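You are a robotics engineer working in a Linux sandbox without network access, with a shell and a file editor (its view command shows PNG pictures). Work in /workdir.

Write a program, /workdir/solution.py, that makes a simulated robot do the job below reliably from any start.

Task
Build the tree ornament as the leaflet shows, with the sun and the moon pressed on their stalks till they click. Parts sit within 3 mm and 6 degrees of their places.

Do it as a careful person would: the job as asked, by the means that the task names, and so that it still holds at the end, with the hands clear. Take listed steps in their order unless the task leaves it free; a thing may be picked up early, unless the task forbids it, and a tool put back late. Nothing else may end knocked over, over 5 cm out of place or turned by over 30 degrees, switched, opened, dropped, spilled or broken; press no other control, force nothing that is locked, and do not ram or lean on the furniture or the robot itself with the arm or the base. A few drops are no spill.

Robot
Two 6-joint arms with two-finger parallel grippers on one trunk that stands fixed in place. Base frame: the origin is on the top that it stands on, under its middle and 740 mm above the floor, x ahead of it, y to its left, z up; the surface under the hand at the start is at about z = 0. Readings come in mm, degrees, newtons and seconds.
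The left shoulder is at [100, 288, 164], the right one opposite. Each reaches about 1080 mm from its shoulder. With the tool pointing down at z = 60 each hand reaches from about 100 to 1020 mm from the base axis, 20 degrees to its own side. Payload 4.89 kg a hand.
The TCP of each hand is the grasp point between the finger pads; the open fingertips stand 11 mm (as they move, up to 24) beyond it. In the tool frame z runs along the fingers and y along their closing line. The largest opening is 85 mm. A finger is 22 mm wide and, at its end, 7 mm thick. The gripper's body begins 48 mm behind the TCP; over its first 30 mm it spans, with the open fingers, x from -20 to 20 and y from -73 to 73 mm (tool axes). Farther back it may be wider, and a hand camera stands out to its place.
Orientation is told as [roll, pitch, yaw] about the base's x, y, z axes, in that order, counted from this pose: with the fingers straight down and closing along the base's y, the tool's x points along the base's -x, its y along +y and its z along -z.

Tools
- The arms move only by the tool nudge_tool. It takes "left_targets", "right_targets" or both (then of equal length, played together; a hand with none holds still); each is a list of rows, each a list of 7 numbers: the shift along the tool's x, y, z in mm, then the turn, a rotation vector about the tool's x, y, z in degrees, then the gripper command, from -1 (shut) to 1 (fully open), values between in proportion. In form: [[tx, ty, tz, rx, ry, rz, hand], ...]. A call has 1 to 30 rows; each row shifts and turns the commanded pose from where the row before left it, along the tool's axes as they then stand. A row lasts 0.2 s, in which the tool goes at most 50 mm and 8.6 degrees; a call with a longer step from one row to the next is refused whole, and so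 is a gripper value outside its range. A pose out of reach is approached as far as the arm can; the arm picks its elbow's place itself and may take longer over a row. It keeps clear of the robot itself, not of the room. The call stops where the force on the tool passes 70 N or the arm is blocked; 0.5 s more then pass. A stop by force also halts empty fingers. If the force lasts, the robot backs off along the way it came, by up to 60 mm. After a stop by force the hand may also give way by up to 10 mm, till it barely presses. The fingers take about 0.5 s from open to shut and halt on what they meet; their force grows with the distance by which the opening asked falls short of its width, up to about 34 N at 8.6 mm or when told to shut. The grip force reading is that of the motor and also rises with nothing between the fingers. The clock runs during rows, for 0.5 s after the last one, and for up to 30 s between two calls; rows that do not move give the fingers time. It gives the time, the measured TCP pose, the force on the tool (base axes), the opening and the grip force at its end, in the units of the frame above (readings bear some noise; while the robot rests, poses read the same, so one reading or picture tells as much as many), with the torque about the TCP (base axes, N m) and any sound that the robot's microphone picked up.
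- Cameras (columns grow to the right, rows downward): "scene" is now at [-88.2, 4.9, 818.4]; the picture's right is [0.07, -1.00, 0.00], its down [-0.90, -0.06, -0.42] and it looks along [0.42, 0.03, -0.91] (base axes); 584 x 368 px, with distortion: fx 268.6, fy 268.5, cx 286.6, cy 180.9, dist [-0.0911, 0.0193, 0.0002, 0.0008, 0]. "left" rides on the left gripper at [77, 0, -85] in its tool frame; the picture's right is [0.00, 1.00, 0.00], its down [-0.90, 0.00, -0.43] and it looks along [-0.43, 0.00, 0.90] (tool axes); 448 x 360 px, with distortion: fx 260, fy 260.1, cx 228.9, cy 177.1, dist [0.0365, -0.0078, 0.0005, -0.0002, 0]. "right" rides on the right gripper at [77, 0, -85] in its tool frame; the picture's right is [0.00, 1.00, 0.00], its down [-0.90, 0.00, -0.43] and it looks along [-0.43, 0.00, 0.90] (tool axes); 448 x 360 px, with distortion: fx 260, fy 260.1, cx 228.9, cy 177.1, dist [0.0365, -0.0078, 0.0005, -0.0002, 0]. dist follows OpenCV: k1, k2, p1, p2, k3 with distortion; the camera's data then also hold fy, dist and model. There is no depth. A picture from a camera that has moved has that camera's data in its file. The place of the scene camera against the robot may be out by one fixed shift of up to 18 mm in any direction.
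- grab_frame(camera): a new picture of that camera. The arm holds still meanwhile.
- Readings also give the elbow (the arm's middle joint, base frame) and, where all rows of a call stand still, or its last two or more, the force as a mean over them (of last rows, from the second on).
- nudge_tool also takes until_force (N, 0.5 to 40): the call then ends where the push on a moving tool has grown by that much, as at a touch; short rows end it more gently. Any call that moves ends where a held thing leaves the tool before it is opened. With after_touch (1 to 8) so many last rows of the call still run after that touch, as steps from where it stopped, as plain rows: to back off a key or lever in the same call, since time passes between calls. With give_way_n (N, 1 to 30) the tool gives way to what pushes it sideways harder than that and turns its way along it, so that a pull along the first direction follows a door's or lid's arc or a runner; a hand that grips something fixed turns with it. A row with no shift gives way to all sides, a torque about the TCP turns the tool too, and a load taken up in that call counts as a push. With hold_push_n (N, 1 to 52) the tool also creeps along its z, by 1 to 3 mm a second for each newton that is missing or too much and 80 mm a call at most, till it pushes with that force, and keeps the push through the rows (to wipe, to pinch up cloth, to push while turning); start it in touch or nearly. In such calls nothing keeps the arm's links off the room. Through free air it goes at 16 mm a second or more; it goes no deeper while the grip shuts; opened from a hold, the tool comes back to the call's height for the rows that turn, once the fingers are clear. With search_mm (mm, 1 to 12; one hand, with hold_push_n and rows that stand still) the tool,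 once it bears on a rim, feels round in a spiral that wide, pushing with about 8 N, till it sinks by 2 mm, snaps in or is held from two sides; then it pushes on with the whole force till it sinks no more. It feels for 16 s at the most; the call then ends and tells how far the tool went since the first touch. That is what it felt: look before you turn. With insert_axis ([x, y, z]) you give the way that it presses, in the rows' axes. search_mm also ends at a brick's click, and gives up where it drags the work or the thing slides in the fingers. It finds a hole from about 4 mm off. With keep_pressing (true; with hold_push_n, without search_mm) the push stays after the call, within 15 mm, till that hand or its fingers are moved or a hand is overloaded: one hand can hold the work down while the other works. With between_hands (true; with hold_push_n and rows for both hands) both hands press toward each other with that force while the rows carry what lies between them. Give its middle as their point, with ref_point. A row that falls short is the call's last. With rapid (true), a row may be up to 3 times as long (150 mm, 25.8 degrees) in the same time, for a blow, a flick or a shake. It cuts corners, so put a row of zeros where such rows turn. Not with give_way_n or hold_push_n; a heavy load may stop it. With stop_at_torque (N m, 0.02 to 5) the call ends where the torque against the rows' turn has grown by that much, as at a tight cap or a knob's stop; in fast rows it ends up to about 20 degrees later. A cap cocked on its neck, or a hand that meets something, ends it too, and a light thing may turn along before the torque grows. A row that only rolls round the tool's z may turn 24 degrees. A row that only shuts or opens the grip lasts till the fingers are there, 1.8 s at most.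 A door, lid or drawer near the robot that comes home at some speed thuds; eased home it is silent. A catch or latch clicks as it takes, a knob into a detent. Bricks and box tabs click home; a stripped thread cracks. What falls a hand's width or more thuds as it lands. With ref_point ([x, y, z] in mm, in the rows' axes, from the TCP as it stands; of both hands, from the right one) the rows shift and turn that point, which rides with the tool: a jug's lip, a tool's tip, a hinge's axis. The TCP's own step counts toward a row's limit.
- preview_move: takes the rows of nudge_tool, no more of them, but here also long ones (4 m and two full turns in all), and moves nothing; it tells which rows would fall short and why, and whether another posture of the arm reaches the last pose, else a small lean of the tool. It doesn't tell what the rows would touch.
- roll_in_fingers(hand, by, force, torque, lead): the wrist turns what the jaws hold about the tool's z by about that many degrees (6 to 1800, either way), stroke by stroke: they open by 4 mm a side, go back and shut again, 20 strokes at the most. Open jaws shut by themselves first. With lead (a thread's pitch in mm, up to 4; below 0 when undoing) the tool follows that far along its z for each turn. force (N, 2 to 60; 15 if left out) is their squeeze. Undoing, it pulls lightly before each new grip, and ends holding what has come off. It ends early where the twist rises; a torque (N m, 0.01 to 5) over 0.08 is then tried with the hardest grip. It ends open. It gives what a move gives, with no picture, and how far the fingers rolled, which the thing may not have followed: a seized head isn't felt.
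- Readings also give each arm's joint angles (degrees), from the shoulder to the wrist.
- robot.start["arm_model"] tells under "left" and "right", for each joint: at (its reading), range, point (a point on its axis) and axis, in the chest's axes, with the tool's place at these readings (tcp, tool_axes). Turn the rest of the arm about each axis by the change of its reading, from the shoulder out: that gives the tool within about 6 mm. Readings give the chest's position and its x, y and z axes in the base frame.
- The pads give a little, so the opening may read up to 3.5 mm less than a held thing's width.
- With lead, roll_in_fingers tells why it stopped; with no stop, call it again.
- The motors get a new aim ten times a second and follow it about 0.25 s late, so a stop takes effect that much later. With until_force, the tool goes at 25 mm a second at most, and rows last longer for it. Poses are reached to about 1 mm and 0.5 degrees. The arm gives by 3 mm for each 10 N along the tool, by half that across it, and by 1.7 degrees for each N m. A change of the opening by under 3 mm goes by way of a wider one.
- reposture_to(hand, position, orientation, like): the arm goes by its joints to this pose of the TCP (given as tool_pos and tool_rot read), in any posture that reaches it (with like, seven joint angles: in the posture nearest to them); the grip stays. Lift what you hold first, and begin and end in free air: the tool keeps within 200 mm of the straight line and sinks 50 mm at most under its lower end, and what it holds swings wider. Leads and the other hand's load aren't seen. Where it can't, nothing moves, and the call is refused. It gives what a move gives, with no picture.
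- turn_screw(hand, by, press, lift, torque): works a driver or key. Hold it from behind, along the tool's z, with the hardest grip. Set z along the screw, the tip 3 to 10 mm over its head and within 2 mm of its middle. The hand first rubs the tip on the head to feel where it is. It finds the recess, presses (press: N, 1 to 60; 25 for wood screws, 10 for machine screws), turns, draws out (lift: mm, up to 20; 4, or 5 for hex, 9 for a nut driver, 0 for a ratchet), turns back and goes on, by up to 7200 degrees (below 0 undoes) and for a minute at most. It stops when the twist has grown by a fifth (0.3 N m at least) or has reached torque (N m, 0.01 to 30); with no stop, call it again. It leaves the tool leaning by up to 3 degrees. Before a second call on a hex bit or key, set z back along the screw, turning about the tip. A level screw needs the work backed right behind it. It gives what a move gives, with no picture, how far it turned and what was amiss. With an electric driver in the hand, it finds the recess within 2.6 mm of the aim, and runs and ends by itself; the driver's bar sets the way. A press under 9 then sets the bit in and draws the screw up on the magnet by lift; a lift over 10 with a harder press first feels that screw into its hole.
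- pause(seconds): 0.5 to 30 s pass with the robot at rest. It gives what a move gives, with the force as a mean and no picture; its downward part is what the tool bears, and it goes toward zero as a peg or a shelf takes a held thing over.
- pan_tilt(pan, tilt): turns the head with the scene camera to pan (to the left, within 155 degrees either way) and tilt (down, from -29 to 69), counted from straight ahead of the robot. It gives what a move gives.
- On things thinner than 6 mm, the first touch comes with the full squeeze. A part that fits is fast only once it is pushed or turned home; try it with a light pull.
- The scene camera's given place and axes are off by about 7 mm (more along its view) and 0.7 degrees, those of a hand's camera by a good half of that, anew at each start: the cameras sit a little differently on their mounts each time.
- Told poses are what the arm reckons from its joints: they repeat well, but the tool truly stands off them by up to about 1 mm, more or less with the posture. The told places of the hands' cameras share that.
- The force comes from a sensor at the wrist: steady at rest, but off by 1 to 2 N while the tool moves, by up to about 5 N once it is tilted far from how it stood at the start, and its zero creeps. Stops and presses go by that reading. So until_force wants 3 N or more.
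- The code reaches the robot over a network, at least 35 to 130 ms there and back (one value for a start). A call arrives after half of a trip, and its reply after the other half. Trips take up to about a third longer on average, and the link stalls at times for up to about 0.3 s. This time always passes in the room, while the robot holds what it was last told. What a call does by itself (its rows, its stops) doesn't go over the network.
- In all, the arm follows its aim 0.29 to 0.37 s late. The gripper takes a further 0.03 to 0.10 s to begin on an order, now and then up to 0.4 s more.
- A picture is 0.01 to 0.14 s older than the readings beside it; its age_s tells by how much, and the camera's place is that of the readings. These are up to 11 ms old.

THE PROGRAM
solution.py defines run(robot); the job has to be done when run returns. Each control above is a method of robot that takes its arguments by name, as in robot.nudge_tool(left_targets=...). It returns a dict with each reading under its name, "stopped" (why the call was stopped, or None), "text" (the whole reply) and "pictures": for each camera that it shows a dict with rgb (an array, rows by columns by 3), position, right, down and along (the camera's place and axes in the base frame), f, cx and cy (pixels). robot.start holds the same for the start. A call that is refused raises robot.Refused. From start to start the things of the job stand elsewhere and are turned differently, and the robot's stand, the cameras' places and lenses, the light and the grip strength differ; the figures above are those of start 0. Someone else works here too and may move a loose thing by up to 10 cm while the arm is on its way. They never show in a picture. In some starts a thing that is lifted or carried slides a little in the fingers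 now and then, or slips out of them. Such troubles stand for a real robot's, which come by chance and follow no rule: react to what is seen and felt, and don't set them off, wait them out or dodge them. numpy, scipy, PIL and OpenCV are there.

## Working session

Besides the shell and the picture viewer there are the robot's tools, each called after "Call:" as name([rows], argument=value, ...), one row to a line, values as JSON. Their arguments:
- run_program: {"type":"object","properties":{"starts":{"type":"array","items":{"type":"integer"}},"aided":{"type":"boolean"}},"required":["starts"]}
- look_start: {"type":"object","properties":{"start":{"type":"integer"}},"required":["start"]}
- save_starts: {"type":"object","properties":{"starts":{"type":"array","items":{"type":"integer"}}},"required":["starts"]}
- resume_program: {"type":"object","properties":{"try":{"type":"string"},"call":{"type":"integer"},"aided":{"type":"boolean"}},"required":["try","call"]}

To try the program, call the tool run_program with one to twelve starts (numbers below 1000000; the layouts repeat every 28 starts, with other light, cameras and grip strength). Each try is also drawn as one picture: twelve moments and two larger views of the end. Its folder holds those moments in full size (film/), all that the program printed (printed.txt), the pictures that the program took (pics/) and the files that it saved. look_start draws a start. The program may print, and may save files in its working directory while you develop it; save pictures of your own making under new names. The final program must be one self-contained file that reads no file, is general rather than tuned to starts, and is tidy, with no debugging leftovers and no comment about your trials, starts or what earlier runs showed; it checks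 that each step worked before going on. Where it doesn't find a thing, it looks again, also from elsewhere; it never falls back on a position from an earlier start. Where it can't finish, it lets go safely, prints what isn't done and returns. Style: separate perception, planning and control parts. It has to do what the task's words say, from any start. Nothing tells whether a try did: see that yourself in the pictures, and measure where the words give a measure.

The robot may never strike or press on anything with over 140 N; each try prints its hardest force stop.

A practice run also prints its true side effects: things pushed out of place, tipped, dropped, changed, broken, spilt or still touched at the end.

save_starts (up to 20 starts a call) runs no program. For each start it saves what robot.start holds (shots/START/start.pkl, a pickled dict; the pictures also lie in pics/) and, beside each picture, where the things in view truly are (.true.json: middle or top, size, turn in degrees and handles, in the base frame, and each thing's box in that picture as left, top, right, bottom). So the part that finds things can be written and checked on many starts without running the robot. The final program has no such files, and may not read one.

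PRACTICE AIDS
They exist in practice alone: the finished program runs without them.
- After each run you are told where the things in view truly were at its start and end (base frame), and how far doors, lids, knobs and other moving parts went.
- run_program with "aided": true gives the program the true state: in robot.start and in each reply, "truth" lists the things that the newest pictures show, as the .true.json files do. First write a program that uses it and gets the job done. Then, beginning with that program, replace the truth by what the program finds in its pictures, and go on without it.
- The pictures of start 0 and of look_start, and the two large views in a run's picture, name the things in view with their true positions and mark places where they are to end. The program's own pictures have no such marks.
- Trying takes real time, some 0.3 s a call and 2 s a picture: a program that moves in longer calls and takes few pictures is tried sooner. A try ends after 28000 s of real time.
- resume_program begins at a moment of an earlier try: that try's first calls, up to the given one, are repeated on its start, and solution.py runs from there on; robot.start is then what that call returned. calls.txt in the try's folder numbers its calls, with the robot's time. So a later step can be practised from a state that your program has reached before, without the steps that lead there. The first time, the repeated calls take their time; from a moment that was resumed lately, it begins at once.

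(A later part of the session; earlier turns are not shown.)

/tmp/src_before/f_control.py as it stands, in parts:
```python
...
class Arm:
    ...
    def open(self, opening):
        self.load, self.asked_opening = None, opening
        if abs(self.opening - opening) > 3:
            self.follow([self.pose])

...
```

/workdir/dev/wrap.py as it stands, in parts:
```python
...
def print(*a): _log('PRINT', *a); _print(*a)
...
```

View /workdir/runs/039_start159/film.png

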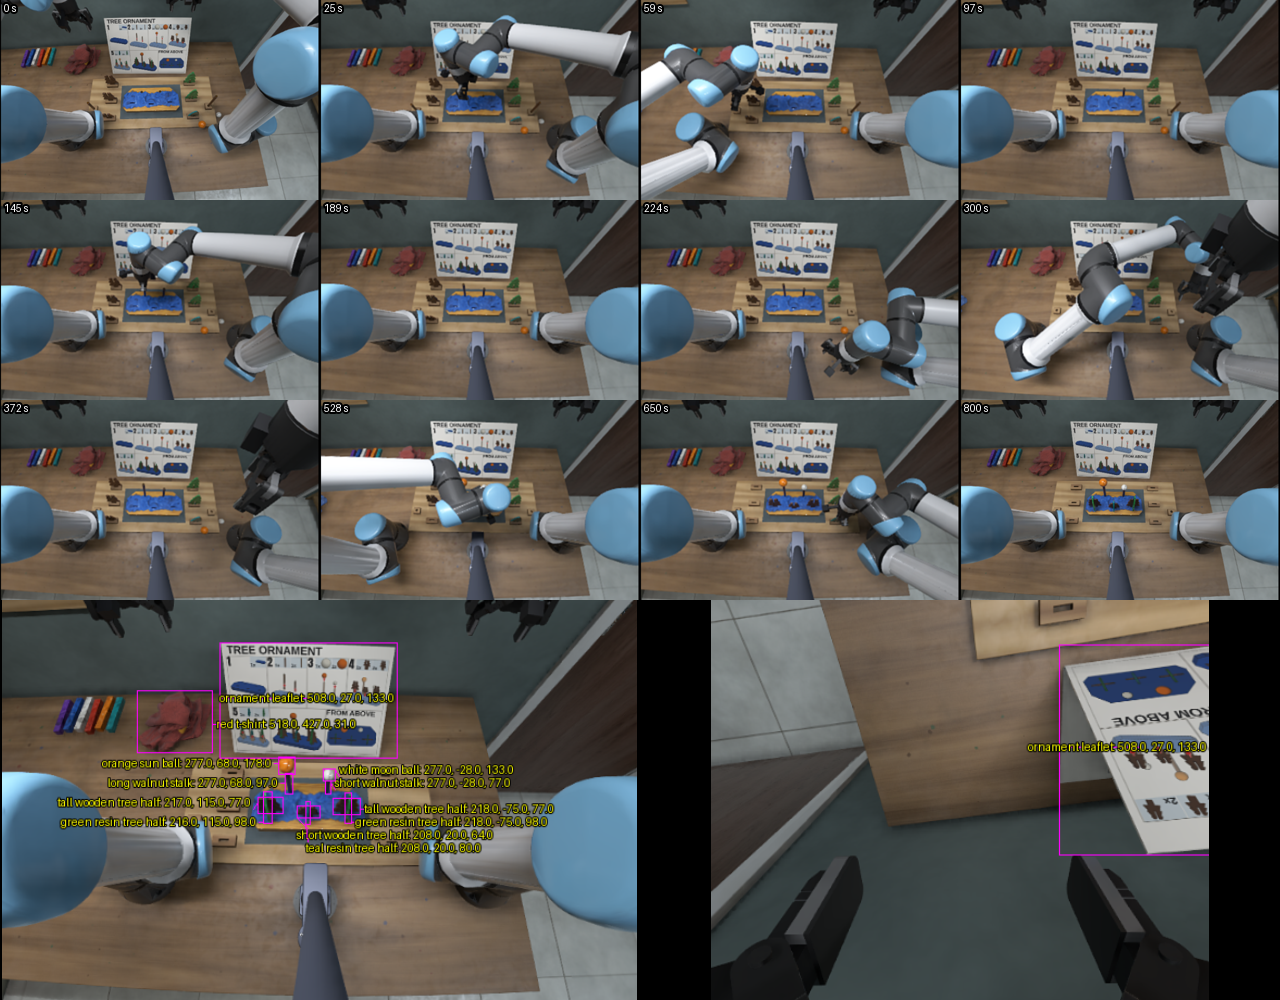

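Call:
run_program(starts=[160,161,162,163,164,165,166,167,168,169,170,171])

```text
start 160: the program ran to its end; ended at 676 s after 324 calls; force stops 0; side effects: none; picture: runs/040_start160/film.png
truly, at the start (base frame, mm): tall wooden tree half middle [335.0, 230.0, 66.0], turned -90.0 degrees; green resin tree half middle [335.0, -190.0, 72.0], turned -90.0 degrees; short wooden tree half middle [145.0, 230.0, 53.0], turned -90.0 degrees; teal resin tree half middle [145.0, -190.0, 54.0], turned -90.0 degrees; tall wooden tree half middle [240.0, 230.0, 66.0], turned -90.0 degrees; green resin tree half middle [240.0, -190.0, 72.0], turned -90.0 degrees; long walnut stalk middle [195.0, -275.0, 86.0], turned -90.0 degrees; short walnut stalk middle [195.0, 315.0, 66.0], turned -90.0 degrees; orange sun ball middle [72.0, 175.0, 18.0], turned 90.0 degrees; white moon ball middle [197.0, 277.0, 27.0], turned 166.0 degrees; ornament leaflet middle [509.0, 20.0, 133.0], turned -86.0 degrees; blue ornament base middle [237.0, 20.0, 28.0], turned -90.0 degrees; red t-shirt middle [518.0, 427.0, 31.0], its own corners (two of the hem, then the upper outer ends) [[595.0, 434.0, 1.0], [523.0, 424.0, 1.0], [467.0, 528.0, 1.0], [572.0, 352.0, 1.0]], the middle of its top edge [433.0, 451.0, 5.0], 20% lying open; ornament parts board middle [235.0, 20.0, 15.0], turned -90.0 degrees
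truly, at the end (base frame, mm): tall wooden tree half middle [217.0, 115.0, 77.0], turned -90.0 degrees; green resin tree half middle [217.0, -75.0, 98.0], turned 0.0 degrees; short wooden tree half middle [209.0, 20.0, 64.0], turned -90.0 degrees; teal resin tree half middle [209.0, 21.0, 80.0], turned 0.0 degrees; tall wooden tree half middle [217.0, -75.0, 77.0], turned -90.0 degrees; green resin tree half middle [217.0, 114.0, 98.0], turned 0.0 degrees; long walnut stalk middle [277.0, 68.0, 97.0], turned -30.0 degrees; short walnut stalk middle [277.0, -28.0, 77.0], turned -143.0 degrees; orange sun ball middle [277.0, 68.0, 178.0], turned 98.0 degrees; white moon ball middle [277.0, -28.0, 133.0], turned 138.0 degrees; red t-shirt middle [518.0, 427.0, 31.0], its own corners (two of the hem, then the upper outer ends) [[595.0, 434.0, 1.0], [523.0, 424.0, 1.0], [467.0, 528.0, 1.0], [572.0, 352.0, 1.0]], the middle of its top edge [433.0, 451.0, 5.0], 20% lying open
The ornament is built.

start 161: the program ran to its end; ended at 633 s after 331 calls; force stops 0; side effects: none; picture: runs/040_start161/film.png
truly, at the start (base frame, mm): tall wooden tree half middle [335.0, 180.0, 66.0], turned -90.0 degrees; green resin tree half middle [335.0, -240.0, 72.0], turned -90.0 degrees; short wooden tree half middle [145.0, 180.0, 53.0], turned -90.0 degrees; teal resin tree half middle [145.0, -240.0, 54.0], turned -90.0 degrees; tall wooden tree half middle [240.0, 180.0, 66.0], turned -90.0 degrees; green resin tree half middle [240.0, -240.0, 72.0], turned -90.0 degrees; long walnut stalk middle [195.0, -325.0, 86.0], turned -90.0 degrees; short walnut stalk middle [195.0, 265.0, 66.0], turned -90.0 degrees; orange sun ball middle [22.0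, -237.0, 17.0], turned 52.0 degrees; white moon ball middle [67.0, 188.0, 13.0], turned -140.0 degrees; red t-shirt middle [518.0, 377.0, 31.0], its own corners (two of the hem, then the upper outer ends) [[595.0, 384.0, 1.0], [523.0, 374.0, 1.0], [467.0, 478.0, 1.0], [572.0, 302.0, 1.0]], the middle of its top edge [433.0, 401.0, 5.0], 20% lying open; ornament leaflet middle [501.0, -38.0, 133.0], turned -88.0 degrees; blue ornament base middle [237.0, -30.0, 28.0], turned -90.0 degrees; ornament parts board middle [235.0, -30.0, 15.0], turned -90.0 degrees
truly, at the end (base frame, mm): tall wooden tree half middle [217.0, 65.0, 77.0], turned -90.0 degrees; green resin tree half middle [217.0, -125.0, 98.0], turned 0.0 degrees; short wooden tree half middle [209.0, -30.0, 64.0], turned -90.0 degrees; teal resin tree half middle [210.0, -30.0, 80.0], turned 0.0 degrees; tall wooden tree half middle [217.0, -125.0, 77.0], turned -90.0 degrees; green resin tree half middle [217.0, 65.0, 98.0], turned 0.0 degrees; long walnut stalk middle [277.0, 18.0, 97.0], turned -31.0 degrees; short walnut stalk middle [277.0, -78.0, 77.0], turned -150.0 degrees; orange sun ball middle [277.0, 18.0, 178.0], turned 6.0 degrees; white moon ball middle [277.0, -78.0, 133.0], turned -138.0 degrees; red t-shirt middle [518.0, 377.0, 31.0], its own corners (two of the hem, then the upper outer ends) [[595.0, 384.0, 1.0], [523.0, 374.0, 1.0], [467.0, 478.0, 1.0], [572.0, 302.0, 1.0]], the middle of its top edge [433.0, 401.0, 5.0], 20% lying open; ornament leaflet middle [501.0, -38.0, 133.0], turned -88.0 degrees
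Trying again: the sun has to be taken another way.
The ornament is built.

start 162: the program ran to its end; ended at 880 s after 461 calls; force stops 0; side effects: none; picture: runs/040_start162/film.png
truly, at the start (base frame, mm): tall wooden tree half middle [335.0, 180.0, 66.0], turned -90.0 degrees; green resin tree half middle [335.0, -240.0, 72.0], turned -90.0 degrees; short wooden tree half middle [145.0, 180.0, 53.0], turned -90.0 degrees; teal resin tree half middle [145.0, -240.0, 54.0], turned -90.0 degrees; tall wooden tree half middle [240.0, 180.0, 66.0], turned -90.0 degrees; green resin tree half middle [240.0, -240.0, 72.0], turned -90.0 degrees; long walnut stalk middle [195.0, -325.0, 86.0], turned -90.0 degrees; short walnut stalk middle [195.0, 265.0, 66.0], turned -90.0 degrees; orange sun ball middle [359.0, 70.0, 31.0], turned -49.0 degrees; white moon ball middle [122.0, 246.0, 27.0], turned 13.0 degrees; ornament leaflet middle [530.0, -34.0, 133.0], turned -91.0 degrees; red t-shirt middle [518.0, 377.0, 31.0], its own corners (two of the hem, then the upper outer ends) [[595.0, 384.0, 1.0], [523.0, 374.0, 1.0], [467.0, 478.0, 1.0], [572.0, 302.0, 1.0]], the middle of its top edge [433.0, 401.0, 5.0], 20% lying open; blue ornament base middle [237.0, -30.0, 28.0], turned -90.0 degrees; ornament parts board middle [235.0, -30.0, 15.0], turned -90.0 degrees
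truly, at the end (base frame, mm): tall wooden tree half middle [218.0, 65.0, 77.0], turned -90.0 degrees; green resin tree half middle [218.0, -125.0, 98.0], turned 0.0 degrees; short wooden tree half middle [209.0, -30.0, 64.0], turned -90.0 degrees; teal resin tree half middle [209.0, -30.0, 80.0], turned 0.0 degrees; tall wooden tree half middle [218.0, -125.0, 77.0], turned -90.0 degrees; green resin tree half middle [218.0, 65.0, 98.0], turned -180.0 degrees; long walnut stalk middle [277.0, 18.0, 97.0], turned -30.0 degrees; short walnut stalk middle [277.0, -78.0, 77.0], turned -145.0 degrees; orange sun ball middle [277.0, 18.0, 178.0], turned -63.0 degrees; white moon ball middle [277.0, -78.0, 133.0], turned -3.0 degrees; red t-shirt middle [518.0, 377.0, 31.0], its own corners (two of the hem, then the upper outer ends) [[595.0, 384.0, 1.0], [523.0, 374.0, 1.0], [467.0, 478.0, 1.0], [572.0, 302.0, 1.0]], the middle of its top edge [433.0, 401.0, 5.0], 20% lying open; ornament leaflet middle [530.0, -34.0, 133.0], turned -91.0 degrees
Trying again: the left resin half slipped out of the fingers.
Trying again: the left resin half slipped out of the fingers.
The ornament is built.

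start 163: the program ran to its end; ended at 915 s after 450 calls; force stops 0; side effects: none; picture: runs/040_start163/film.png
truly, at the start (base frame, mm): tall wooden tree half middle [385.0, 230.0, 66.0], turned -90.0 degrees; green resin tree half middle [385.0, -190.0, 72.0], turned -90.0 degrees; short wooden tree half middle [195.0, 230.0, 53.0], turned -90.0 degrees; teal resin tree half middle [195.0, -190.0, 54.0], turned -90.0 degrees; tall wooden tree half middle [290.0, 230.0, 66.0], turned -90.0 degrees; green resin tree half middle [290.0, -190.0, 72.0], turned -90.0 degrees; long walnut stalk middle [245.0, -275.0, 86.0], turned -90.0 degrees; short walnut stalk middle [245.0, 315.0, 66.0], turned -90.0 degrees; orange sun ball middle [56.0, 228.0, 17.0], turned -114.0 degrees; white moon ball middle [202.0, -348.0, 13.0], turned -124.0 degrees; red t-shirt middle [568.0, 427.0, 31.0], its own corners (two of the hem, then the upper outer ends) [[645.0, 434.0, 1.0], [573.0, 424.0, 1.0], [517.0, 528.0, 1.0], [622.0, 352.0, 1.0]], the middle of its top edge [483.0, 451.0, 5.0], 20% lying open; ornament leaflet middle [554.0, 50.0, 133.0], turned -92.0 degrees; blue ornament base middle [287.0, 20.0, 28.0], turned -90.0 degrees; ornament parts board middle [285.0, 20.0, 15.0], turned -90.0 degrees
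truly, at the end (base frame, mm): tall wooden tree half middle [267.0, 115.0, 77.0], turned -90.0 degrees; green resin tree half middle [266.0, -75.0, 98.0], turned 0.0 degrees; short wooden tree half middle [260.0, 20.0, 64.0], turned -90.0 degrees; teal resin tree half middle [260.0, 19.0, 80.0], turned 0.0 degrees; tall wooden tree half middle [267.0, -75.0, 77.0], turned -90.0 degrees; green resin tree half middle [267.0, 115.0, 98.0], turned 0.0 degrees; long walnut stalk middle [327.0, 68.0, 97.0], turned -60.0 degrees; short walnut stalk middle [327.0, -28.0, 77.0], turned -149.0 degrees; orange sun ball middle [327.0, 68.0, 178.0], turned -129.0 degrees; white moon ball middle [327.0, -28.0, 133.0], turned -62.0 degrees; red t-shirt middle [568.0, 427.0, 31.0], its own corners (two of the hem, then the upper outer ends) [[645.0, 434.0, 1.0], [573.0, 424.0, 1.0], [517.0, 528.0, 1.0], [622.0, 352.0, 1.0]], the middle of its top edge [483.0, 451.0, 5.0], 20% lying open; ornament leaflet middle [554.0, 50.0, 133.0], turned -92.0 degrees
Trying again: the moon has to be taken another way.
Trying again: the moon has to be taken another way.
Trying again: the sun did not go into its seat.
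Trying again: the sun has to be taken another way.
Trying again: the sun has to be taken another way.
Trying again: the sun has to be taken another way.
The ornament is built.

start 164: the program ran to its end; ended at 582 s after 306 calls; force stops 0; side effects: none; picture: runs/040_start164/film.png
truly, at the start (base frame, mm): tall wooden tree half middle [435.0, 180.0, 66.0], turned -90.0 degrees; green resin tree half middle [435.0, -240.0, 72.0], turned -90.0 degrees; short wooden tree half middle [245.0, 180.0, 53.0], turned -90.0 degrees; teal resin tree half middle [245.0, -240.0, 54.0], turned -90.0 degrees; tall wooden tree half middle [340.0, 180.0, 66.0], turned -90.0 degrees; green resin tree half middle [340.0, -240.0, 72.0], turned -90.0 degrees; long walnut stalk middle [295.0, -325.0, 86.0], turned -90.0 degrees; short walnut stalk middle [295.0, 265.0, 66.0], turned -90.0 degrees; orange sun ball middle [152.0, -223.0, 17.0], turned 23.0 degrees; white moon ball middle [246.0, -350.0, 27.0], turned -87.0 degrees; ornament leaflet middle [619.0, -20.0, 133.0], turned -94.0 degrees; red t-shirt middle [618.0, 377.0, 31.0], its own corners (two of the hem, then the upper outer ends) [[695.0, 384.0, 1.0], [623.0, 374.0, 1.0], [567.0, 478.0, 1.0], [672.0, 302.0, 1.0]], the middle of its top edge [533.0, 401.0, 5.0], 20% lying open; blue ornament base middle [337.0, -30.0, 28.0], turned -90.0 degrees; ornament parts board middle [335.0, -30.0, 15.0], turned -90.0 degrees
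truly, at the end (base frame, mm): tall wooden tree half middle [318.0, 65.0, 77.0], turned -90.0 degrees; green resin tree half middle [317.0, -125.0, 98.0], turned 0.0 degrees; short wooden tree half middle [309.0, -30.0, 64.0], turned -90.0 degrees; teal resin tree half middle [309.0, -29.0, 80.0], turned 0.0 degrees; tall wooden tree half middle [317.0, -125.0, 77.0], turned -90.0 degrees; green resin tree half middle [318.0, 65.0, 98.0], turned 0.0 degrees; long walnut stalk middle [377.0, 18.0, 97.0], turned -31.0 degrees; short walnut stalk middle [377.0, -78.0, 77.0], turned -89.0 degrees; orange sun ball middle [377.0, 18.0, 178.0], turned 27.0 degrees; white moon ball middle [377.0, -78.0, 133.0], turned -43.0 degrees; red t-shirt middle [618.0, 377.0, 31.0], its own corners (two of the hem, then the upper outer ends) [[695.0, 384.0, 1.0], [623.0, 374.0, 1.0], [567.0, 478.0, 1.0], [672.0, 302.0, 1.0]], the middle of its top edge [533.0, 401.0, 5.0], 20% lying open
Trying again: the right arm cannot reach.
The ornament is built.

start 165: the program ran to its end; ended at 686 s after 349 calls; force stops 0; side effects: none; picture: runs/040_start165/film.png
truly, at the start (base frame, mm): tall wooden tree half middle [335.0, 180.0, 66.0], turned -90.0 degrees; green resin tree half middle [335.0, -240.0, 72.0], turned -90.0 degrees; short wooden tree half middle [145.0, 180.0, 53.0], turned -90.0 degrees; teal resin tree half middle [145.0, -240.0, 54.0], turned -90.0 degrees; tall wooden tree half middle [240.0, 180.0, 66.0], turned -90.0 degrees; green resin tree half middle [240.0, -240.0, 72.0], turned -90.0 degrees; long walnut stalk middle [195.0, -325.0, 86.0], turned -90.0 degrees; short walnut stalk middle [195.0, 265.0, 66.0], turned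 -90.0 degrees; orange sun ball middle [46.0, 108.0, 17.0], turned -43.0 degrees; white moon ball middle [236.0, -376.0, 13.0], turned -86.0 degrees; ornament leaflet middle [514.0, -16.0, 133.0], turned -89.0 degrees; red t-shirt middle [518.0, 377.0, 31.0], its own corners (two of the hem, then the upper outer ends) [[595.0, 384.0, 1.0], [523.0, 374.0, 1.0], [467.0, 478.0, 1.0], [572.0, 302.0, 1.0]], the middle of its top edge [433.0, 401.0, 5.0], 20% lying open; blue ornament base middle [237.0, -30.0, 28.0], turned -90.0 degrees; ornament parts board middle [235.0, -30.0, 15.0], turned -90.0 degrees
truly, at the end (base frame, mm): tall wooden tree half middle [216.0, 65.0, 77.0], turned -90.0 degrees; green resin tree half middle [218.0, -125.0, 98.0], turned 0.0 degrees; short wooden tree half middle [208.0, -30.0, 64.0], turned -90.0 degrees; teal resin tree half middle [208.0, -30.0, 80.0], turned 0.0 degrees; tall wooden tree half middle [218.0, -125.0, 77.0], turned -90.0 degrees; green resin tree half middle [216.0, 65.0, 98.0], turned 0.0 degrees; long walnut stalk middle [277.0, 18.0, 97.0], turned -30.0 degrees; short walnut stalk middle [277.0, -78.0, 77.0], turned -150.0 degrees; orange sun ball middle [277.0, 18.0, 178.0], turned -13.0 degrees; white moon ball middle [277.0, -78.0, 133.0], turned -26.0 degrees; red t-shirt middle [518.0, 377.0, 31.0], its own corners (two of the hem, then the upper outer ends) [[595.0, 384.0, 1.0], [523.0, 374.0, 1.0], [467.0, 478.0, 1.0], [572.0, 302.0, 1.0]], the middle of its top edge [433.0, 401.0, 5.0], 20% lying open
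Trying again: the right arm cannot reach.
Trying again: the teal resin half slipped out of the fingers.
The ornament is built.

start 166: the program ran to its end; ended at 573 s after 303 calls; force stops 0; side effects: none; picture: runs/040_start166/film.png
truly, at the start (base frame, mm): tall wooden tree half middle [335.0, 230.0, 66.0], turned -90.0 degrees; green resin tree half middle [335.0, -190.0, 72.0], turned -90.0 degrees; short wooden tree half middle [145.0, 230.0, 53.0], turned -90.0 degrees; teal resin tree half middle [145.0, -190.0, 54.0], turned -90.0 degrees; tall wooden tree half middle [240.0, 230.0, 66.0], turned -90.0 degrees; green resin tree half middle [240.0, -190.0, 72.0], turned -90.0 degrees; long walnut stalk middle [195.0, -275.0, 86.0], turned -90.0 degrees; short walnut stalk middle [195.0, 315.0, 66.0], turned -90.0 degrees; orange sun ball middle [93.0, -141.0, 31.0], turned 65.0 degrees; white moon ball middle [62.0, 197.0, 13.0], turned -91.0 degrees; ornament leaflet middle [502.0, 18.0, 133.0], turned -88.0 degrees; red t-shirt middle [517.0, 427.0, 31.0], its own corners (two of the hem, then the upper outer ends) [[595.0, 434.0, 1.0], [523.0, 424.0, 1.0], [466.0, 528.0, 1.0], [571.0, 352.0, 1.0]], the middle of its top edge [433.0, 451.0, 5.0], 20% lying open; blue ornament base middle [237.0, 20.0, 28.0], turned -90.0 degrees; ornament parts board middle [235.0, 20.0, 15.0], turned -90.0 degrees
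truly, at the end (base frame, mm): tall wooden tree half middle [218.0, 115.0, 77.0], turned -90.0 degrees; green resin tree half middle [218.0, -76.0, 98.0], turned 0.0 degrees; short wooden tree half middle [209.0, 20.0, 64.0], turned -90.0 degrees; teal resin tree half middle [210.0, 20.0, 80.0], turned 0.0 degrees; tall wooden tree half middle [218.0, -76.0, 77.0], turned -90.0 degrees; green resin tree half middle [218.0, 115.0, 98.0], turned 0.0 degrees; long walnut stalk middle [277.0, 69.0, 97.0], turned -30.0 degrees; short walnut stalk middle [277.0, -28.0, 77.0], turned -150.0 degrees; orange sun ball middle [277.0, 69.0, 178.0], turned 64.0 degrees; white moon ball middle [277.0, -28.0, 133.0], turned -92.0 degrees; red t-shirt middle [517.0, 427.0, 31.0], its own corners (two of the hem, then the upper outer ends) [[595.0, 434.0, 1.0], [523.0, 424.0, 1.0], [466.0, 528.0, 1.0], [571.0, 352.0, 1.0]], the middle of its top edge [433.0, 451.0, 5.0], 20% lying open
The ornament is built.

start 167: the program ran to its end; ended at 656 s after 340 calls; force stops 0; side effects: none; picture: runs/040_start167/film.png
truly, at the start (base frame, mm): tall wooden tree half middle [385.0, 180.0, 66.0], turned -90.0 degrees; green resin tree half middle [385.0, -240.0, 72.0], turned -90.0 degrees; short wooden tree half middle [195.0, 180.0, 53.0], turned -90.0 degrees; teal resin tree half middle [195.0, -240.0, 54.0], turned -90.0 degrees; tall wooden tree half middle [290.0, 180.0, 66.0], turned -90.0 degrees; green resin tree half middle [290.0, -240.0, 72.0], turned -90.0 degrees; long walnut stalk middle [245.0, -325.0, 86.0], turned -90.0 degrees; short walnut stalk middle [245.0, 265.0, 66.0], turned -90.0 degrees; orange sun ball middle [199.0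, 251.0, 31.0], turned 84.0 degrees; white moon ball middle [111.0, 221.0, 13.0], turned -106.0 degrees; ornament leaflet middle [568.0, -59.0, 133.0], turned -91.0 degrees; red t-shirt middle [568.0, 377.0, 31.0], its own corners (two of the hem, then the upper outer ends) [[645.0, 384.0, 1.0], [573.0, 374.0, 1.0], [517.0, 478.0, 1.0], [622.0, 302.0, 1.0]], the middle of its top edge [483.0, 401.0, 5.0], 20% lying open; blue ornament base middle [287.0, -30.0, 28.0], turned -90.0 degrees; ornament parts board middle [285.0, -30.0, 15.0], turned -90.0 degrees
truly, at the end (base frame, mm): tall wooden tree half middle [268.0, 65.0, 77.0], turned -90.0 degrees; green resin tree half middle [268.0, -125.0, 98.0], turned 0.0 degrees; short wooden tree half middle [259.0, -30.0, 64.0], turned -89.0 degrees; teal resin tree half middle [259.0, -30.0, 80.0], turned 1.0 degrees; tall wooden tree half middle [268.0, -125.0, 77.0], turned -90.0 degrees; green resin tree half middle [268.0, 65.0, 98.0], turned 1.0 degrees; long walnut stalk middle [327.0, 18.0, 97.0], turned -29.0 degrees; short walnut stalk middle [327.0, -78.0, 77.0], turned -120.0 degrees; orange sun ball middle [327.0, 18.0, 178.0], turned 54.0 degrees; white moon ball middle [327.0, -78.0, 133.0], turned -106.0 degrees; red t-shirt middle [568.0, 377.0, 31.0], its own corners (two of the hem, then the upper outer ends) [[645.0, 384.0, 1.0], [573.0, 374.0, 1.0], [517.0, 478.0, 1.0], [622.0, 302.0, 1.0]], the middle of its top edge [483.0, 401.0, 5.0], 20% lying open; ornament leaflet middle [568.0, -59.0, 133.0], turned -91.0 degrees
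Trying again: the moon is no longer where it was.
Trying again: the moon has to be taken another way.
The ornament is built.

start 168: the program ran to its end; ended at 582 s after 303 calls; force stops 0; side effects: none; picture: runs/040_start168/film.png
truly, at the start (base frame, mm): tall wooden tree half middle [335.0, 230.0, 66.0], turned -90.0 degrees; green resin tree half middle [335.0, -190.0, 72.0], turned -90.0 degrees; short wooden tree half middle [145.0, 230.0, 53.0], turned -90.0 degrees; teal resin tree half middle [145.0, -190.0, 54.0], turned -90.0 degrees; tall wooden tree half middle [240.0, 230.0, 66.0], turned -90.0 degrees; green resin tree half middle [240.0, -190.0, 72.0], turned -90.0 degrees; long walnut stalk middle [195.0, -275.0, 86.0], turned -90.0 degrees; orange sun ball middle [343.0, 69.0, 31.0], turned 43.0 degrees; white moon ball middle [7.0, 129.0, 13.0], turned 49.0 degrees; red t-shirt middle [518.0, 427.0, 31.0], its own corners (two of the hem, then the upper outer ends) [[595.0, 434.0, 1.0], [523.0, 424.0, 1.0], [467.0, 528.0, 1.0], [572.0, 352.0, 1.0]], the middle of its top edge [433.0, 451.0, 5.0], 20% lying open; ornament leaflet middle [498.0, 51.0, 133.0], turned -90.0 degrees
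truly, at the end (base frame, mm): tall wooden tree half middle [218.0, 115.0, 77.0], turned -90.0 degrees; green resin tree half middle [216.0, -75.0, 98.0], turned 0.0 degrees; short wooden tree half middle [209.0, 20.0, 64.0], turned -90.0 degrees; teal resin tree half middle [209.0, 20.0, 80.0], turned 0.0 degrees; tall wooden tree half middle [216.0, -75.0, 77.0], turned -90.0 degrees; green resin tree half middle [218.0, 115.0, 98.0], turned 0.0 degrees; long walnut stalk middle [277.0, 68.0, 97.0], turned -31.0 degrees; short walnut stalk middle [277.0, -28.0, 77.0], turned -150.0 degrees; orange sun ball middle [277.0, 68.0, 178.0], turned 43.0 degrees; white moon ball middle [277.0, -28.0, 133.0], turned 79.0 degrees; red t-shirt middle [518.0, 427.0, 31.0], its own corners (two of the hem, then the upper outer ends) [[595.0, 434.0, 1.0], [523.0, 424.0, 1.0], [467.0, 528.0, 1.0], [572.0, 352.0, 1.0]], the middle of its top edge [433.0, 451.0, 5.0], 20% lying open; ornament leaflet middle [498.0, 51.0, 133.0], turned -90.0 degrees
The ornament is built.

start 169: the program ran to its end; ended at 565 s after 303 calls; force stops 0; side effects: none; picture: runs/040_start169/film.png
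truly, at the start (base frame, mm): tall wooden tree half middle [385.0, 230.0, 66.0], turned -90.0 degrees; green resin tree half middle [385.0, -190.0, 72.0], turned -90.0 degrees; short wooden tree half middle [195.0, 230.0, 53.0], turned -90.0 degrees; teal resin tree half middle [195.0, -190.0, 54.0], turned -90.0 degrees; tall wooden tree half middle [290.0, 230.0, 66.0], turned -90.0 degrees; green resin tree half middle [290.0, -190.0, 72.0], turned -90.0 degrees; long walnut stalk middle [245.0, -275.0, 86.0], turned -90.0 degrees; short walnut stalk middle [245.0, 315.0, 66.0], turned -90.0 degrees; orange sun ball middle [414.0, 145.0, 31.0], turned 101.0 degrees; white moon ball middle [323.0, 207.0, 27.0], turned -167.0 degrees; red t-shirt middle [568.0, 427.0, 31.0], its own corners (two of the hem, then the upper outer ends) [[645.0, 434.0, 1.0], [573.0, 424.0, 1.0], [517.0, 528.0, 1.0], [622.0, 352.0, 1.0]], the middle of its top edge [483.0, 451.0, 5.0], 20% lying open; ornament leaflet middle [566.0, 47.0, 133.0], turned -89.0 degrees; blue ornament base middle [287.0, 20.0, 28.0], turned -90.0 degrees; ornament parts board middle [285.0, 20.0, 15.0], turned -90.0 degrees
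truly, at the end (base frame, mm): tall wooden tree half middle [268.0, 115.0, 77.0], turned -90.0 degrees; green resin tree half middle [267.0, -75.0, 98.0], turned 0.0 degrees; short wooden tree half middle [258.0, 20.0, 64.0], turned -90.0 degrees; teal resin tree half middle [258.0, 20.0, 80.0], turned 0.0 degrees; tall wooden tree half middle [267.0, -75.0, 77.0], turned -90.0 degrees; green resin tree half middle [268.0, 115.0, 98.0], turned 0.0 degrees; long walnut stalk middle [327.0, 68.0, 97.0], turned -60.0 degrees; short walnut stalk middle [327.0, -28.0, 77.0], turned -150.0 degrees; orange sun ball middle [327.0, 68.0, 178.0], turned 85.0 degrees; white moon ball middle [327.0, -28.0, 133.0], turned 163.0 degrees; red t-shirt middle [568.0, 427.0, 31.0], its own corners (two of the hem, then the upper outer ends) [[645.0, 434.0, 1.0], [573.0, 424.0, 1.0], [517.0, 528.0, 1.0], [622.0, 352.0, 1.0]], the middle of its top edge [483.0, 451.0, 5.0], 20% lying open; ornament leaflet middle [566.0, 47.0, 133.0], turned -89.0 degrees
The ornament is built.

start 170: the program ran to its end; ended at 643 s after 333 calls; force stops 0; side effects: none; picture: runs/040_start170/film.png
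truly, at the start (base frame, mm): tall wooden tree half middle [435.0, 180.0, 66.0], turned -90.0 degrees; green resin tree half middle [435.0, -240.0, 72.0], turned -90.0 degrees; short wooden tree half middle [245.0, 180.0, 53.0], turned -90.0 degrees; teal resin tree half middle [245.0, -240.0, 54.0], turned -90.0 degrees; tall wooden tree half middle [340.0, 180.0, 66.0], turned -90.0 degrees; green resin tree half middle [340.0, -240.0, 72.0], turned -90.0 degrees; long walnut stalk middle [295.0, -325.0, 86.0], turned -90.0 degrees; short walnut stalk middle [295.0, 265.0, 66.0], turned -90.0 degrees; orange sun ball middle [101.0, 170.0, 18.0], turned -105.0 degrees; white moon ball middle [448.0, -62.0, 27.0], turned -81.0 degrees; ornament leaflet middle [623.0, -29.0, 133.0], turned -89.0 degrees; red t-shirt middle [618.0, 377.0, 31.0], its own corners (two of the hem, then the upper outer ends) [[695.0, 384.0, 1.0], [623.0, 374.0, 1.0], [567.0, 478.0, 1.0], [672.0, 302.0, 1.0]], the middle of its top edge [533.0, 401.0, 5.0], 20% lying open; blue ornament base middle [337.0, -30.0, 28.0], turned -90.0 degrees; ornament parts board middle [335.0, -30.0, 15.0], turned -90.0 degrees
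truly, at the end (base frame, mm): tall wooden tree half middle [317.0, 65.0, 77.0], turned -90.0 degrees; green resin tree half middle [316.0, -124.0, 98.0], turned 0.0 degrees; short wooden tree half middle [309.0, -30.0, 64.0], turned -90.0 degrees; teal resin tree half middle [308.0, -30.0, 80.0], turned 0.0 degrees; tall wooden tree half middle [316.0, -124.0, 77.0], turned -90.0 degrees; green resin tree half middle [317.0, 65.0, 98.0], turned 0.0 degrees; long walnut stalk middle [377.0, 18.0, 97.0], turned -32.0 degrees; short walnut stalk middle [377.0, -78.0, 77.0], turned -120.0 degrees; orange sun ball middle [377.0, 18.0, 178.0], turned 90.0 degrees; white moon ball middle [377.0, -78.0, 133.0], turned -81.0 degrees; red t-shirt middle [618.0, 377.0, 31.0], its own corners (two of the hem, then the upper outer ends) [[695.0, 384.0, 1.0], [623.0, 374.0, 1.0], [567.0, 478.0, 1.0], [672.0, 302.0, 1.0]], the middle of its top edge [533.0, 401.0, 5.0], 20% lying open
Trying again: the right arm cannot reach.
Trying again: the right resin half slipped out of the fingers.
The ornament is built.

start 171: the program ran to its end; ended at 600 s after 303 calls; force stops 0; side effects: none; picture: runs/040_start171/film.png
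truly, at the start (base frame, mm): tall wooden tree half middle [335.0, 230.0, 66.0], turned -90.0 degrees; green resin tree half middle [335.0, -190.0, 72.0], turned -90.0 degrees; short wooden tree half middle [145.0, 230.0, 53.0], turned -90.0 degrees; teal resin tree half middle [145.0, -190.0, 54.0], turned -90.0 degrees; tall wooden tree half middle [240.0, 230.0, 66.0], turned -90.0 degrees; green resin tree half middle [240.0, -190.0, 72.0], turned -90.0 degrees; long walnut stalk middle [195.0, -275.0, 86.0], turned -90.0 degrees; orange sun ball middle [105.0, -34.0, 31.0], turned 98.0 degrees; white moon ball middle [179.0, -225.0, 27.0], turned -21.0 degrees; ornament leaflet middle [530.0, 27.0, 133.0], turned -91.0 degrees; red t-shirt middle [518.0, 427.0, 31.0], its own corners (two of the hem, then the upper outer ends) [[595.0, 434.0, 1.0], [523.0, 424.0, 1.0], [467.0, 528.0, 1.0], [572.0, 352.0, 1.0]], the middle of its top edge [433.0, 451.0, 5.0], 20% lying open; blue ornament base middle [237.0, 20.0, 28.0], turned -90.0 degrees; ornament parts board middle [235.0, 20.0, 15.0], turned -90.0 degrees
truly, at the end (base frame, mm): tall wooden tree half middle [217.0, 115.0, 77.0], turned -90.0 degrees; green resin tree half middle [217.0, -75.0, 98.0], turned 0.0 degrees; short wooden tree half middle [209.0, 20.0, 64.0], turned -90.0 degrees; teal resin tree half middle [209.0, 20.0, 80.0], turned 0.0 degrees; tall wooden tree half middle [217.0, -75.0, 77.0], turned -90.0 degrees; green resin tree half middle [217.0, 115.0, 98.0], turned 0.0 degrees; long walnut stalk middle [276.0, 68.0, 97.0], turned -30.0 degrees; short walnut stalk middle [276.0, -28.0, 77.0], turned -144.0 degrees; orange sun ball middle [276.0, 68.0, 178.0], turned 83.0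 degrees; white moon ball middle [276.0, -28.0, 133.0], turned -6.0 degrees; red t-shirt middle [518.0, 427.0, 31.0], its own corners (two of the hem, then the upper outer ends) [[595.0, 434.0, 1.0], [523.0, 424.0, 1.0], [467.0, 528.0, 1.0], [572.0, 352.0, 1.0]], the middle of its top edge [433.0, 451.0, 5.0], 20% lying open
The ornament is built.
```

Call:
run_program(starts=[172,173,174,175])

```text
start 172: the program ran to its end; ended at 539 s after 302 calls; force stops 0; side effects: none; picture: runs/041_start172/film.png
truly, at the start (base frame, mm): tall wooden tree half middle [335.0, 230.0, 66.0], turned -90.0 degrees; green resin tree half middle [335.0, -190.0, 72.0], turned -90.0 degrees; short wooden tree half middle [145.0, 230.0, 53.0], turned -90.0 degrees; teal resin tree half middle [145.0, -190.0, 54.0], turned -90.0 degrees; tall wooden tree half middle [240.0, 230.0, 66.0], turned -90.0 degrees; green resin tree half middle [240.0, -190.0, 72.0], turned -90.0 degrees; long walnut stalk middle [195.0, -275.0, 86.0], turned -90.0 degrees; short walnut stalk middle [195.0, 315.0, 66.0], turned -90.0 degrees; orange sun ball middle [34.0, 136.0, 17.0], turned -107.0 degrees; white moon ball middle [296.0, -269.0, 27.0], turned 3.0 degrees; ornament leaflet middle [516.0, 29.0, 133.0], turned -90.0 degrees; blue ornament base middle [237.0, 20.0, 28.0], turned -90.0 degrees; ornament parts board middle [235.0, 20.0, 15.0], turned -90.0 degrees; red t-shirt middle [518.0, 427.0, 31.0], its own corners (two of the hem, then the upper outer ends) [[595.0, 434.0, 1.0], [523.0, 424.0, 1.0], [467.0, 528.0, 1.0], [572.0, 352.0, 1.0]], the middle of its top edge [433.0, 451.0, 5.0], 20% lying open
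truly, at the end (base frame, mm): tall wooden tree half middle [218.0, 115.0, 77.0], turned -90.0 degrees; green resin tree half middle [218.0, -74.0, 98.0], turned 0.0 degrees; short wooden tree half middle [210.0, 20.0, 64.0], turned -90.0 degrees; teal resin tree half middle [210.0, 20.0, 80.0], turned 0.0 degrees; tall wooden tree half middle [218.0, -74.0, 77.0], turned -90.0 degrees; green resin tree half middle [218.0, 115.0, 98.0], turned 0.0 degrees; long walnut stalk middle [277.0, 68.0, 97.0], turned -30.0 degrees; short walnut stalk middle [277.0, -28.0, 77.0], turned -150.0 degrees; orange sun ball middle [277.0, 68.0, 178.0], turned -76.0 degrees; white moon ball middle [277.0, -28.0, 133.0], turned 48.0 degrees; red t-shirt middle [518.0, 427.0, 31.0], its own corners (two of the hem, then the upper outer ends) [[595.0, 434.0, 1.0], [523.0, 424.0, 1.0], [467.0, 528.0, 1.0], [572.0, 352.0, 1.0]], the middle of its top edge [433.0, 451.0, 5.0], 20% lying open; ornament leaflet middle [516.0, 29.0, 133.0], turned -90.0 degrees
The ornament is built.

start 173: the program ran to its end; ended at 801 s after 403 calls; force stops 0; side effects: none; picture: runs/041_start173/film.png
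truly, at the start (base frame, mm): tall wooden tree half middle [335.0, 230.0, 66.0], turned -90.0 degrees; green resin tree half middle [335.0, -190.0, 72.0], turned -90.0 degrees; short wooden tree half middle [145.0, 230.0, 53.0], turned -90.0 degrees; teal resin tree half middle [145.0, -190.0, 54.0], turned -90.0 degrees; tall wooden tree half middle [240.0, 230.0, 66.0], turned -90.0 degrees; green resin tree half middle [240.0, -190.0, 72.0], turned -90.0 degrees; long walnut stalk middle [195.0, -275.0, 86.0], turned -90.0 degrees; short walnut stalk middle [195.0, 315.0, 66.0], turned -90.0 degrees; orange sun ball middle [92.0, -167.0, 31.0], turned -38.0 degrees; white moon ball middle [107.0, 257.0, 27.0], turned 53.0 degrees; ornament leaflet middle [514.0, 50.0, 133.0], turned -85.0 degrees; red t-shirt middle [518.0, 427.0, 31.0], its own corners (two of the hem, then the upper outer ends) [[595.0, 434.0, 1.0], [523.0, 424.0, 1.0], [467.0, 528.0, 1.0], [572.0, 352.0, 1.0]], the middle of its top edge [433.0, 451.0, 5.0], 20% lying open
truly, at the end (base frame, mm): tall wooden tree half middle [217.0, 115.0, 77.0], turned -90.0 degrees; green resin tree half middle [217.0, -75.0, 98.0], turned 0.0 degrees; short wooden tree half middle [209.0, 20.0, 64.0], turned -90.0 degrees; teal resin tree half middle [209.0, 20.0, 80.0], turned 0.0 degrees; tall wooden tree half middle [217.0, -75.0, 77.0], turned 90.0 degrees; green resin tree half middle [216.0, 116.0, 98.0], turned 0.0 degrees; long walnut stalk middle [277.0, 68.0, 97.0], turned -31.0 degrees; short walnut stalk middle [277.0, -28.0, 77.0], turned -149.0 degrees; orange sun ball middle [277.0, 68.0, 178.0], turned -38.0 degrees; white moon ball middle [277.0, -28.0, 133.0], turned 38.0 degrees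; red t-shirt middle [518.0, 427.0, 31.0], its own corners (two of the hem, then the upper outer ends) [[595.0, 434.0, 1.0], [523.0, 424.0, 1.0], [467.0, 528.0, 1.0], [572.0, 352.0, 1.0]], the middle of its top edge [433.0, 451.0, 5.0], 20% lying open; ornament leaflet middle [514.0, 50.0, 133.0], turned -85.0 degrees
Trying again: the right wooden half did not go into its seat.
Trying again: the right resin half did not go into its seat.
The ornament is built.

start 174: the program ran to its end; ended at 583 s after 299 calls; force stops 0; side effects: none; picture: runs/041_start174/film.png
truly, at the start (base frame, mm): tall wooden tree half middle [385.0, 180.0, 66.0], turned -90.0 degrees; green resin tree half middle [385.0, -240.0, 72.0], turned -90.0 degrees; short wooden tree half middle [195.0, 180.0, 53.0], turned -90.0 degrees; teal resin tree half middle [195.0, -240.0, 54.0], turned -90.0 degrees; tall wooden tree half middle [290.0, 180.0, 66.0], turned -90.0 degrees; green resin tree half middle [290.0, -240.0, 72.0], turned -90.0 degrees; long walnut stalk middle [245.0, -325.0, 86.0], turned -90.0 degrees; short walnut stalk middle [245.0, 265.0, 66.0], turned -90.0 degrees; orange sun ball middle [83.0, 77.0, 17.0], turned 95.0 degrees; white moon ball middle [404.0, 87.0, 27.0], turned 18.0 degrees; ornament leaflet middle [554.0, -65.0, 133.0], turned -87.0 degrees; red t-shirt middle [568.0, 377.0, 31.0], its own corners (two of the hem, then the upper outer ends) [[645.0, 384.0, 1.0], [573.0, 374.0, 1.0], [517.0, 478.0, 1.0], [622.0, 302.0, 1.0]], the middle of its top edge [483.0, 401.0, 5.0], 20% lying open; blue ornament base middle [287.0, -30.0, 28.0], turned -90.0 degrees; ornament parts board middle [285.0, -30.0, 15.0], turned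 -90.0 degrees
truly, at the end (base frame, mm): tall wooden tree half middle [268.0, 65.0, 77.0], turned -90.0 degrees; green resin tree half middle [267.0, -125.0, 98.0], turned 0.0 degrees; short wooden tree half middle [259.0, -30.0, 64.0], turned -90.0 degrees; teal resin tree half middle [259.0, -30.0, 80.0], turned 0.0 degrees; tall wooden tree half middle [267.0, -125.0, 77.0], turned -90.0 degrees; green resin tree half middle [268.0, 65.0, 98.0], turned 0.0 degrees; long walnut stalk middle [327.0, 18.0, 97.0], turned -30.0 degrees; short walnut stalk middle [327.0, -78.0, 77.0], turned -119.0 degrees; orange sun ball middle [327.0, 18.0, 178.0], turned 126.0 degrees; white moon ball middle [327.0, -78.0, 133.0], turned 3.0 degrees; red t-shirt middle [568.0, 377.0, 31.0], its own corners (two of the hem, then the upper outer ends) [[645.0, 384.0, 1.0], [573.0, 374.0, 1.0], [517.0, 478.0, 1.0], [622.0, 302.0, 1.0]], the middle of its top edge [483.0, 401.0, 5.0], 20% lying open; ornament leaflet middle [554.0, -65.0, 133.0], turned -87.0 degrees
The ornament is built.

start 175: the program ran to its end; ended at 680 s after 354 calls; force stops 0; side effects: none; picture: runs/041_start175/film.png
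truly, at the start (base frame, mm): tall wooden tree half middle [385.0, 130.0, 66.0], turned -90.0 degrees; green resin tree half middle [385.0, -290.0, 72.0], turned -90.0 degrees; short wooden tree half middle [195.0, 130.0, 53.0], turned -90.0 degrees; teal resin tree half middle [195.0, -290.0, 54.0], turned -90.0 degrees; tall wooden tree half middle [290.0, 130.0, 66.0], turned -90.0 degrees; green resin tree half middle [290.0, -290.0, 72.0], turned -90.0 degrees; long walnut stalk middle [245.0, -375.0, 86.0], turned -90.0 degrees; short walnut stalk middle [245.0, 215.0, 66.0], turned -90.0 degrees; orange sun ball middle [358.0, 222.0, 31.0], turned -69.0 degrees; white moon ball middle [340.0, -456.0, 13.0], turned -134.0 degrees; red t-shirt middle [567.0, 327.0, 31.0], its own corners (two of the hem, then the upper outer ends) [[645.0, 334.0, 1.0], [573.0, 324.0, 1.0], [517.0, 428.0, 1.0], [621.0, 252.0, 1.0]], the middle of its top edge [483.0, 351.0, 5.0], 20% lying open; ornament leaflet middle [552.0, -76.0, 133.0], turned -89.0 degrees; blue ornament base middle [287.0, -80.0, 28.0], turned -90.0 degrees; ornament parts board middle [285.0, -80.0, 15.0], turned -90.0 degrees
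truly, at the end (base frame, mm): tall wooden tree half middle [266.0, 15.0, 77.0], turned -90.0 degrees; green resin tree half middle [266.0, -175.0, 98.0], turned 0.0 degrees; short wooden tree half middle [260.0, -80.0, 64.0], turned -90.0 degrees; teal resin tree half middle [260.0, -80.0, 80.0], turned 0.0 degrees; tall wooden tree half middle [266.0, -175.0, 77.0], turned -90.0 degrees; green resin tree half middle [266.0, 15.0, 98.0], turned 0.0 degrees; long walnut stalk middle [327.0, -32.0, 97.0], turned -17.0 degrees; short walnut stalk middle [327.0, -128.0, 77.0], turned -114.0 degrees; orange sun ball middle [327.0, -32.0, 178.0], turned -99.0 degrees; white moon ball middle [327.0, -128.0, 133.0], turned -16.0 degrees; red t-shirt middle [567.0, 327.0, 31.0], its own corners (two of the hem, then the upper outer ends) [[645.0, 334.0, 1.0], [573.0, 324.0, 1.0], [517.0, 428.0, 1.0], [621.0, 252.0, 1.0]], the middle of its top edge [483.0, 351.0, 5.0], 20% lying open; ornament leaflet middle [552.0, -76.0, 133.0], turned -89.0 degrees
Trying again: the moon has to be taken another way.
Trying again: the moon has to be taken another way.
The ornament is built.
```

View /workdir/runs/041_start173/film.png

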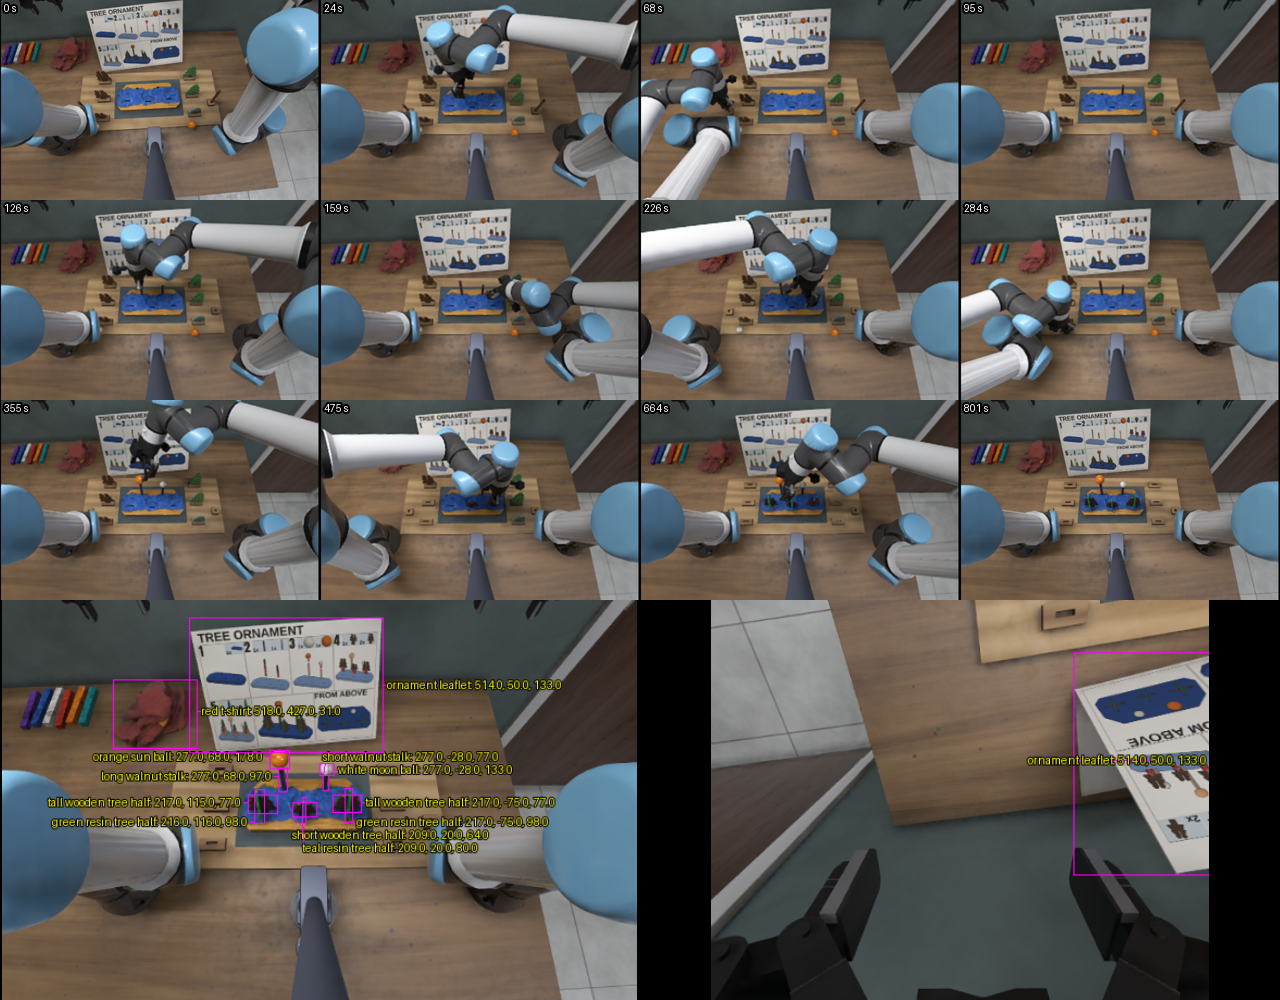

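```bash
cd /workdir && python - <<'P'
from PIL import Image, ImageDraw
import glob,os
def sheet(run,lo,hi,out):
    fs=sorted(glob.glob(f'runs/{run}/pics/*.png'),key=lambda f:int(os.path.basename(f).split('_')[0]))
    print(run,len(fs)); fs=fs[lo:hi]
    W=Image.new('RGB',(224*8,180*((len(fs)+7)//8)))
    for i,f in enumerate(fs):
        im=Image.open(f).convert('RGB').resize((224,180)); ImageDraw.Draw(im).text((2,2),os.path.basename(f)[:-4],fill='yellow'); W.paste(im,((i%8)*224,(i//8)*180))
    W.save(out)
sheet('041_start173',58,90,'/tmp/s173.png'); sheet('040_start163',48,80,'/tmp/s163.png')
P
```

```text
041_start173 100
040_start163 106
```

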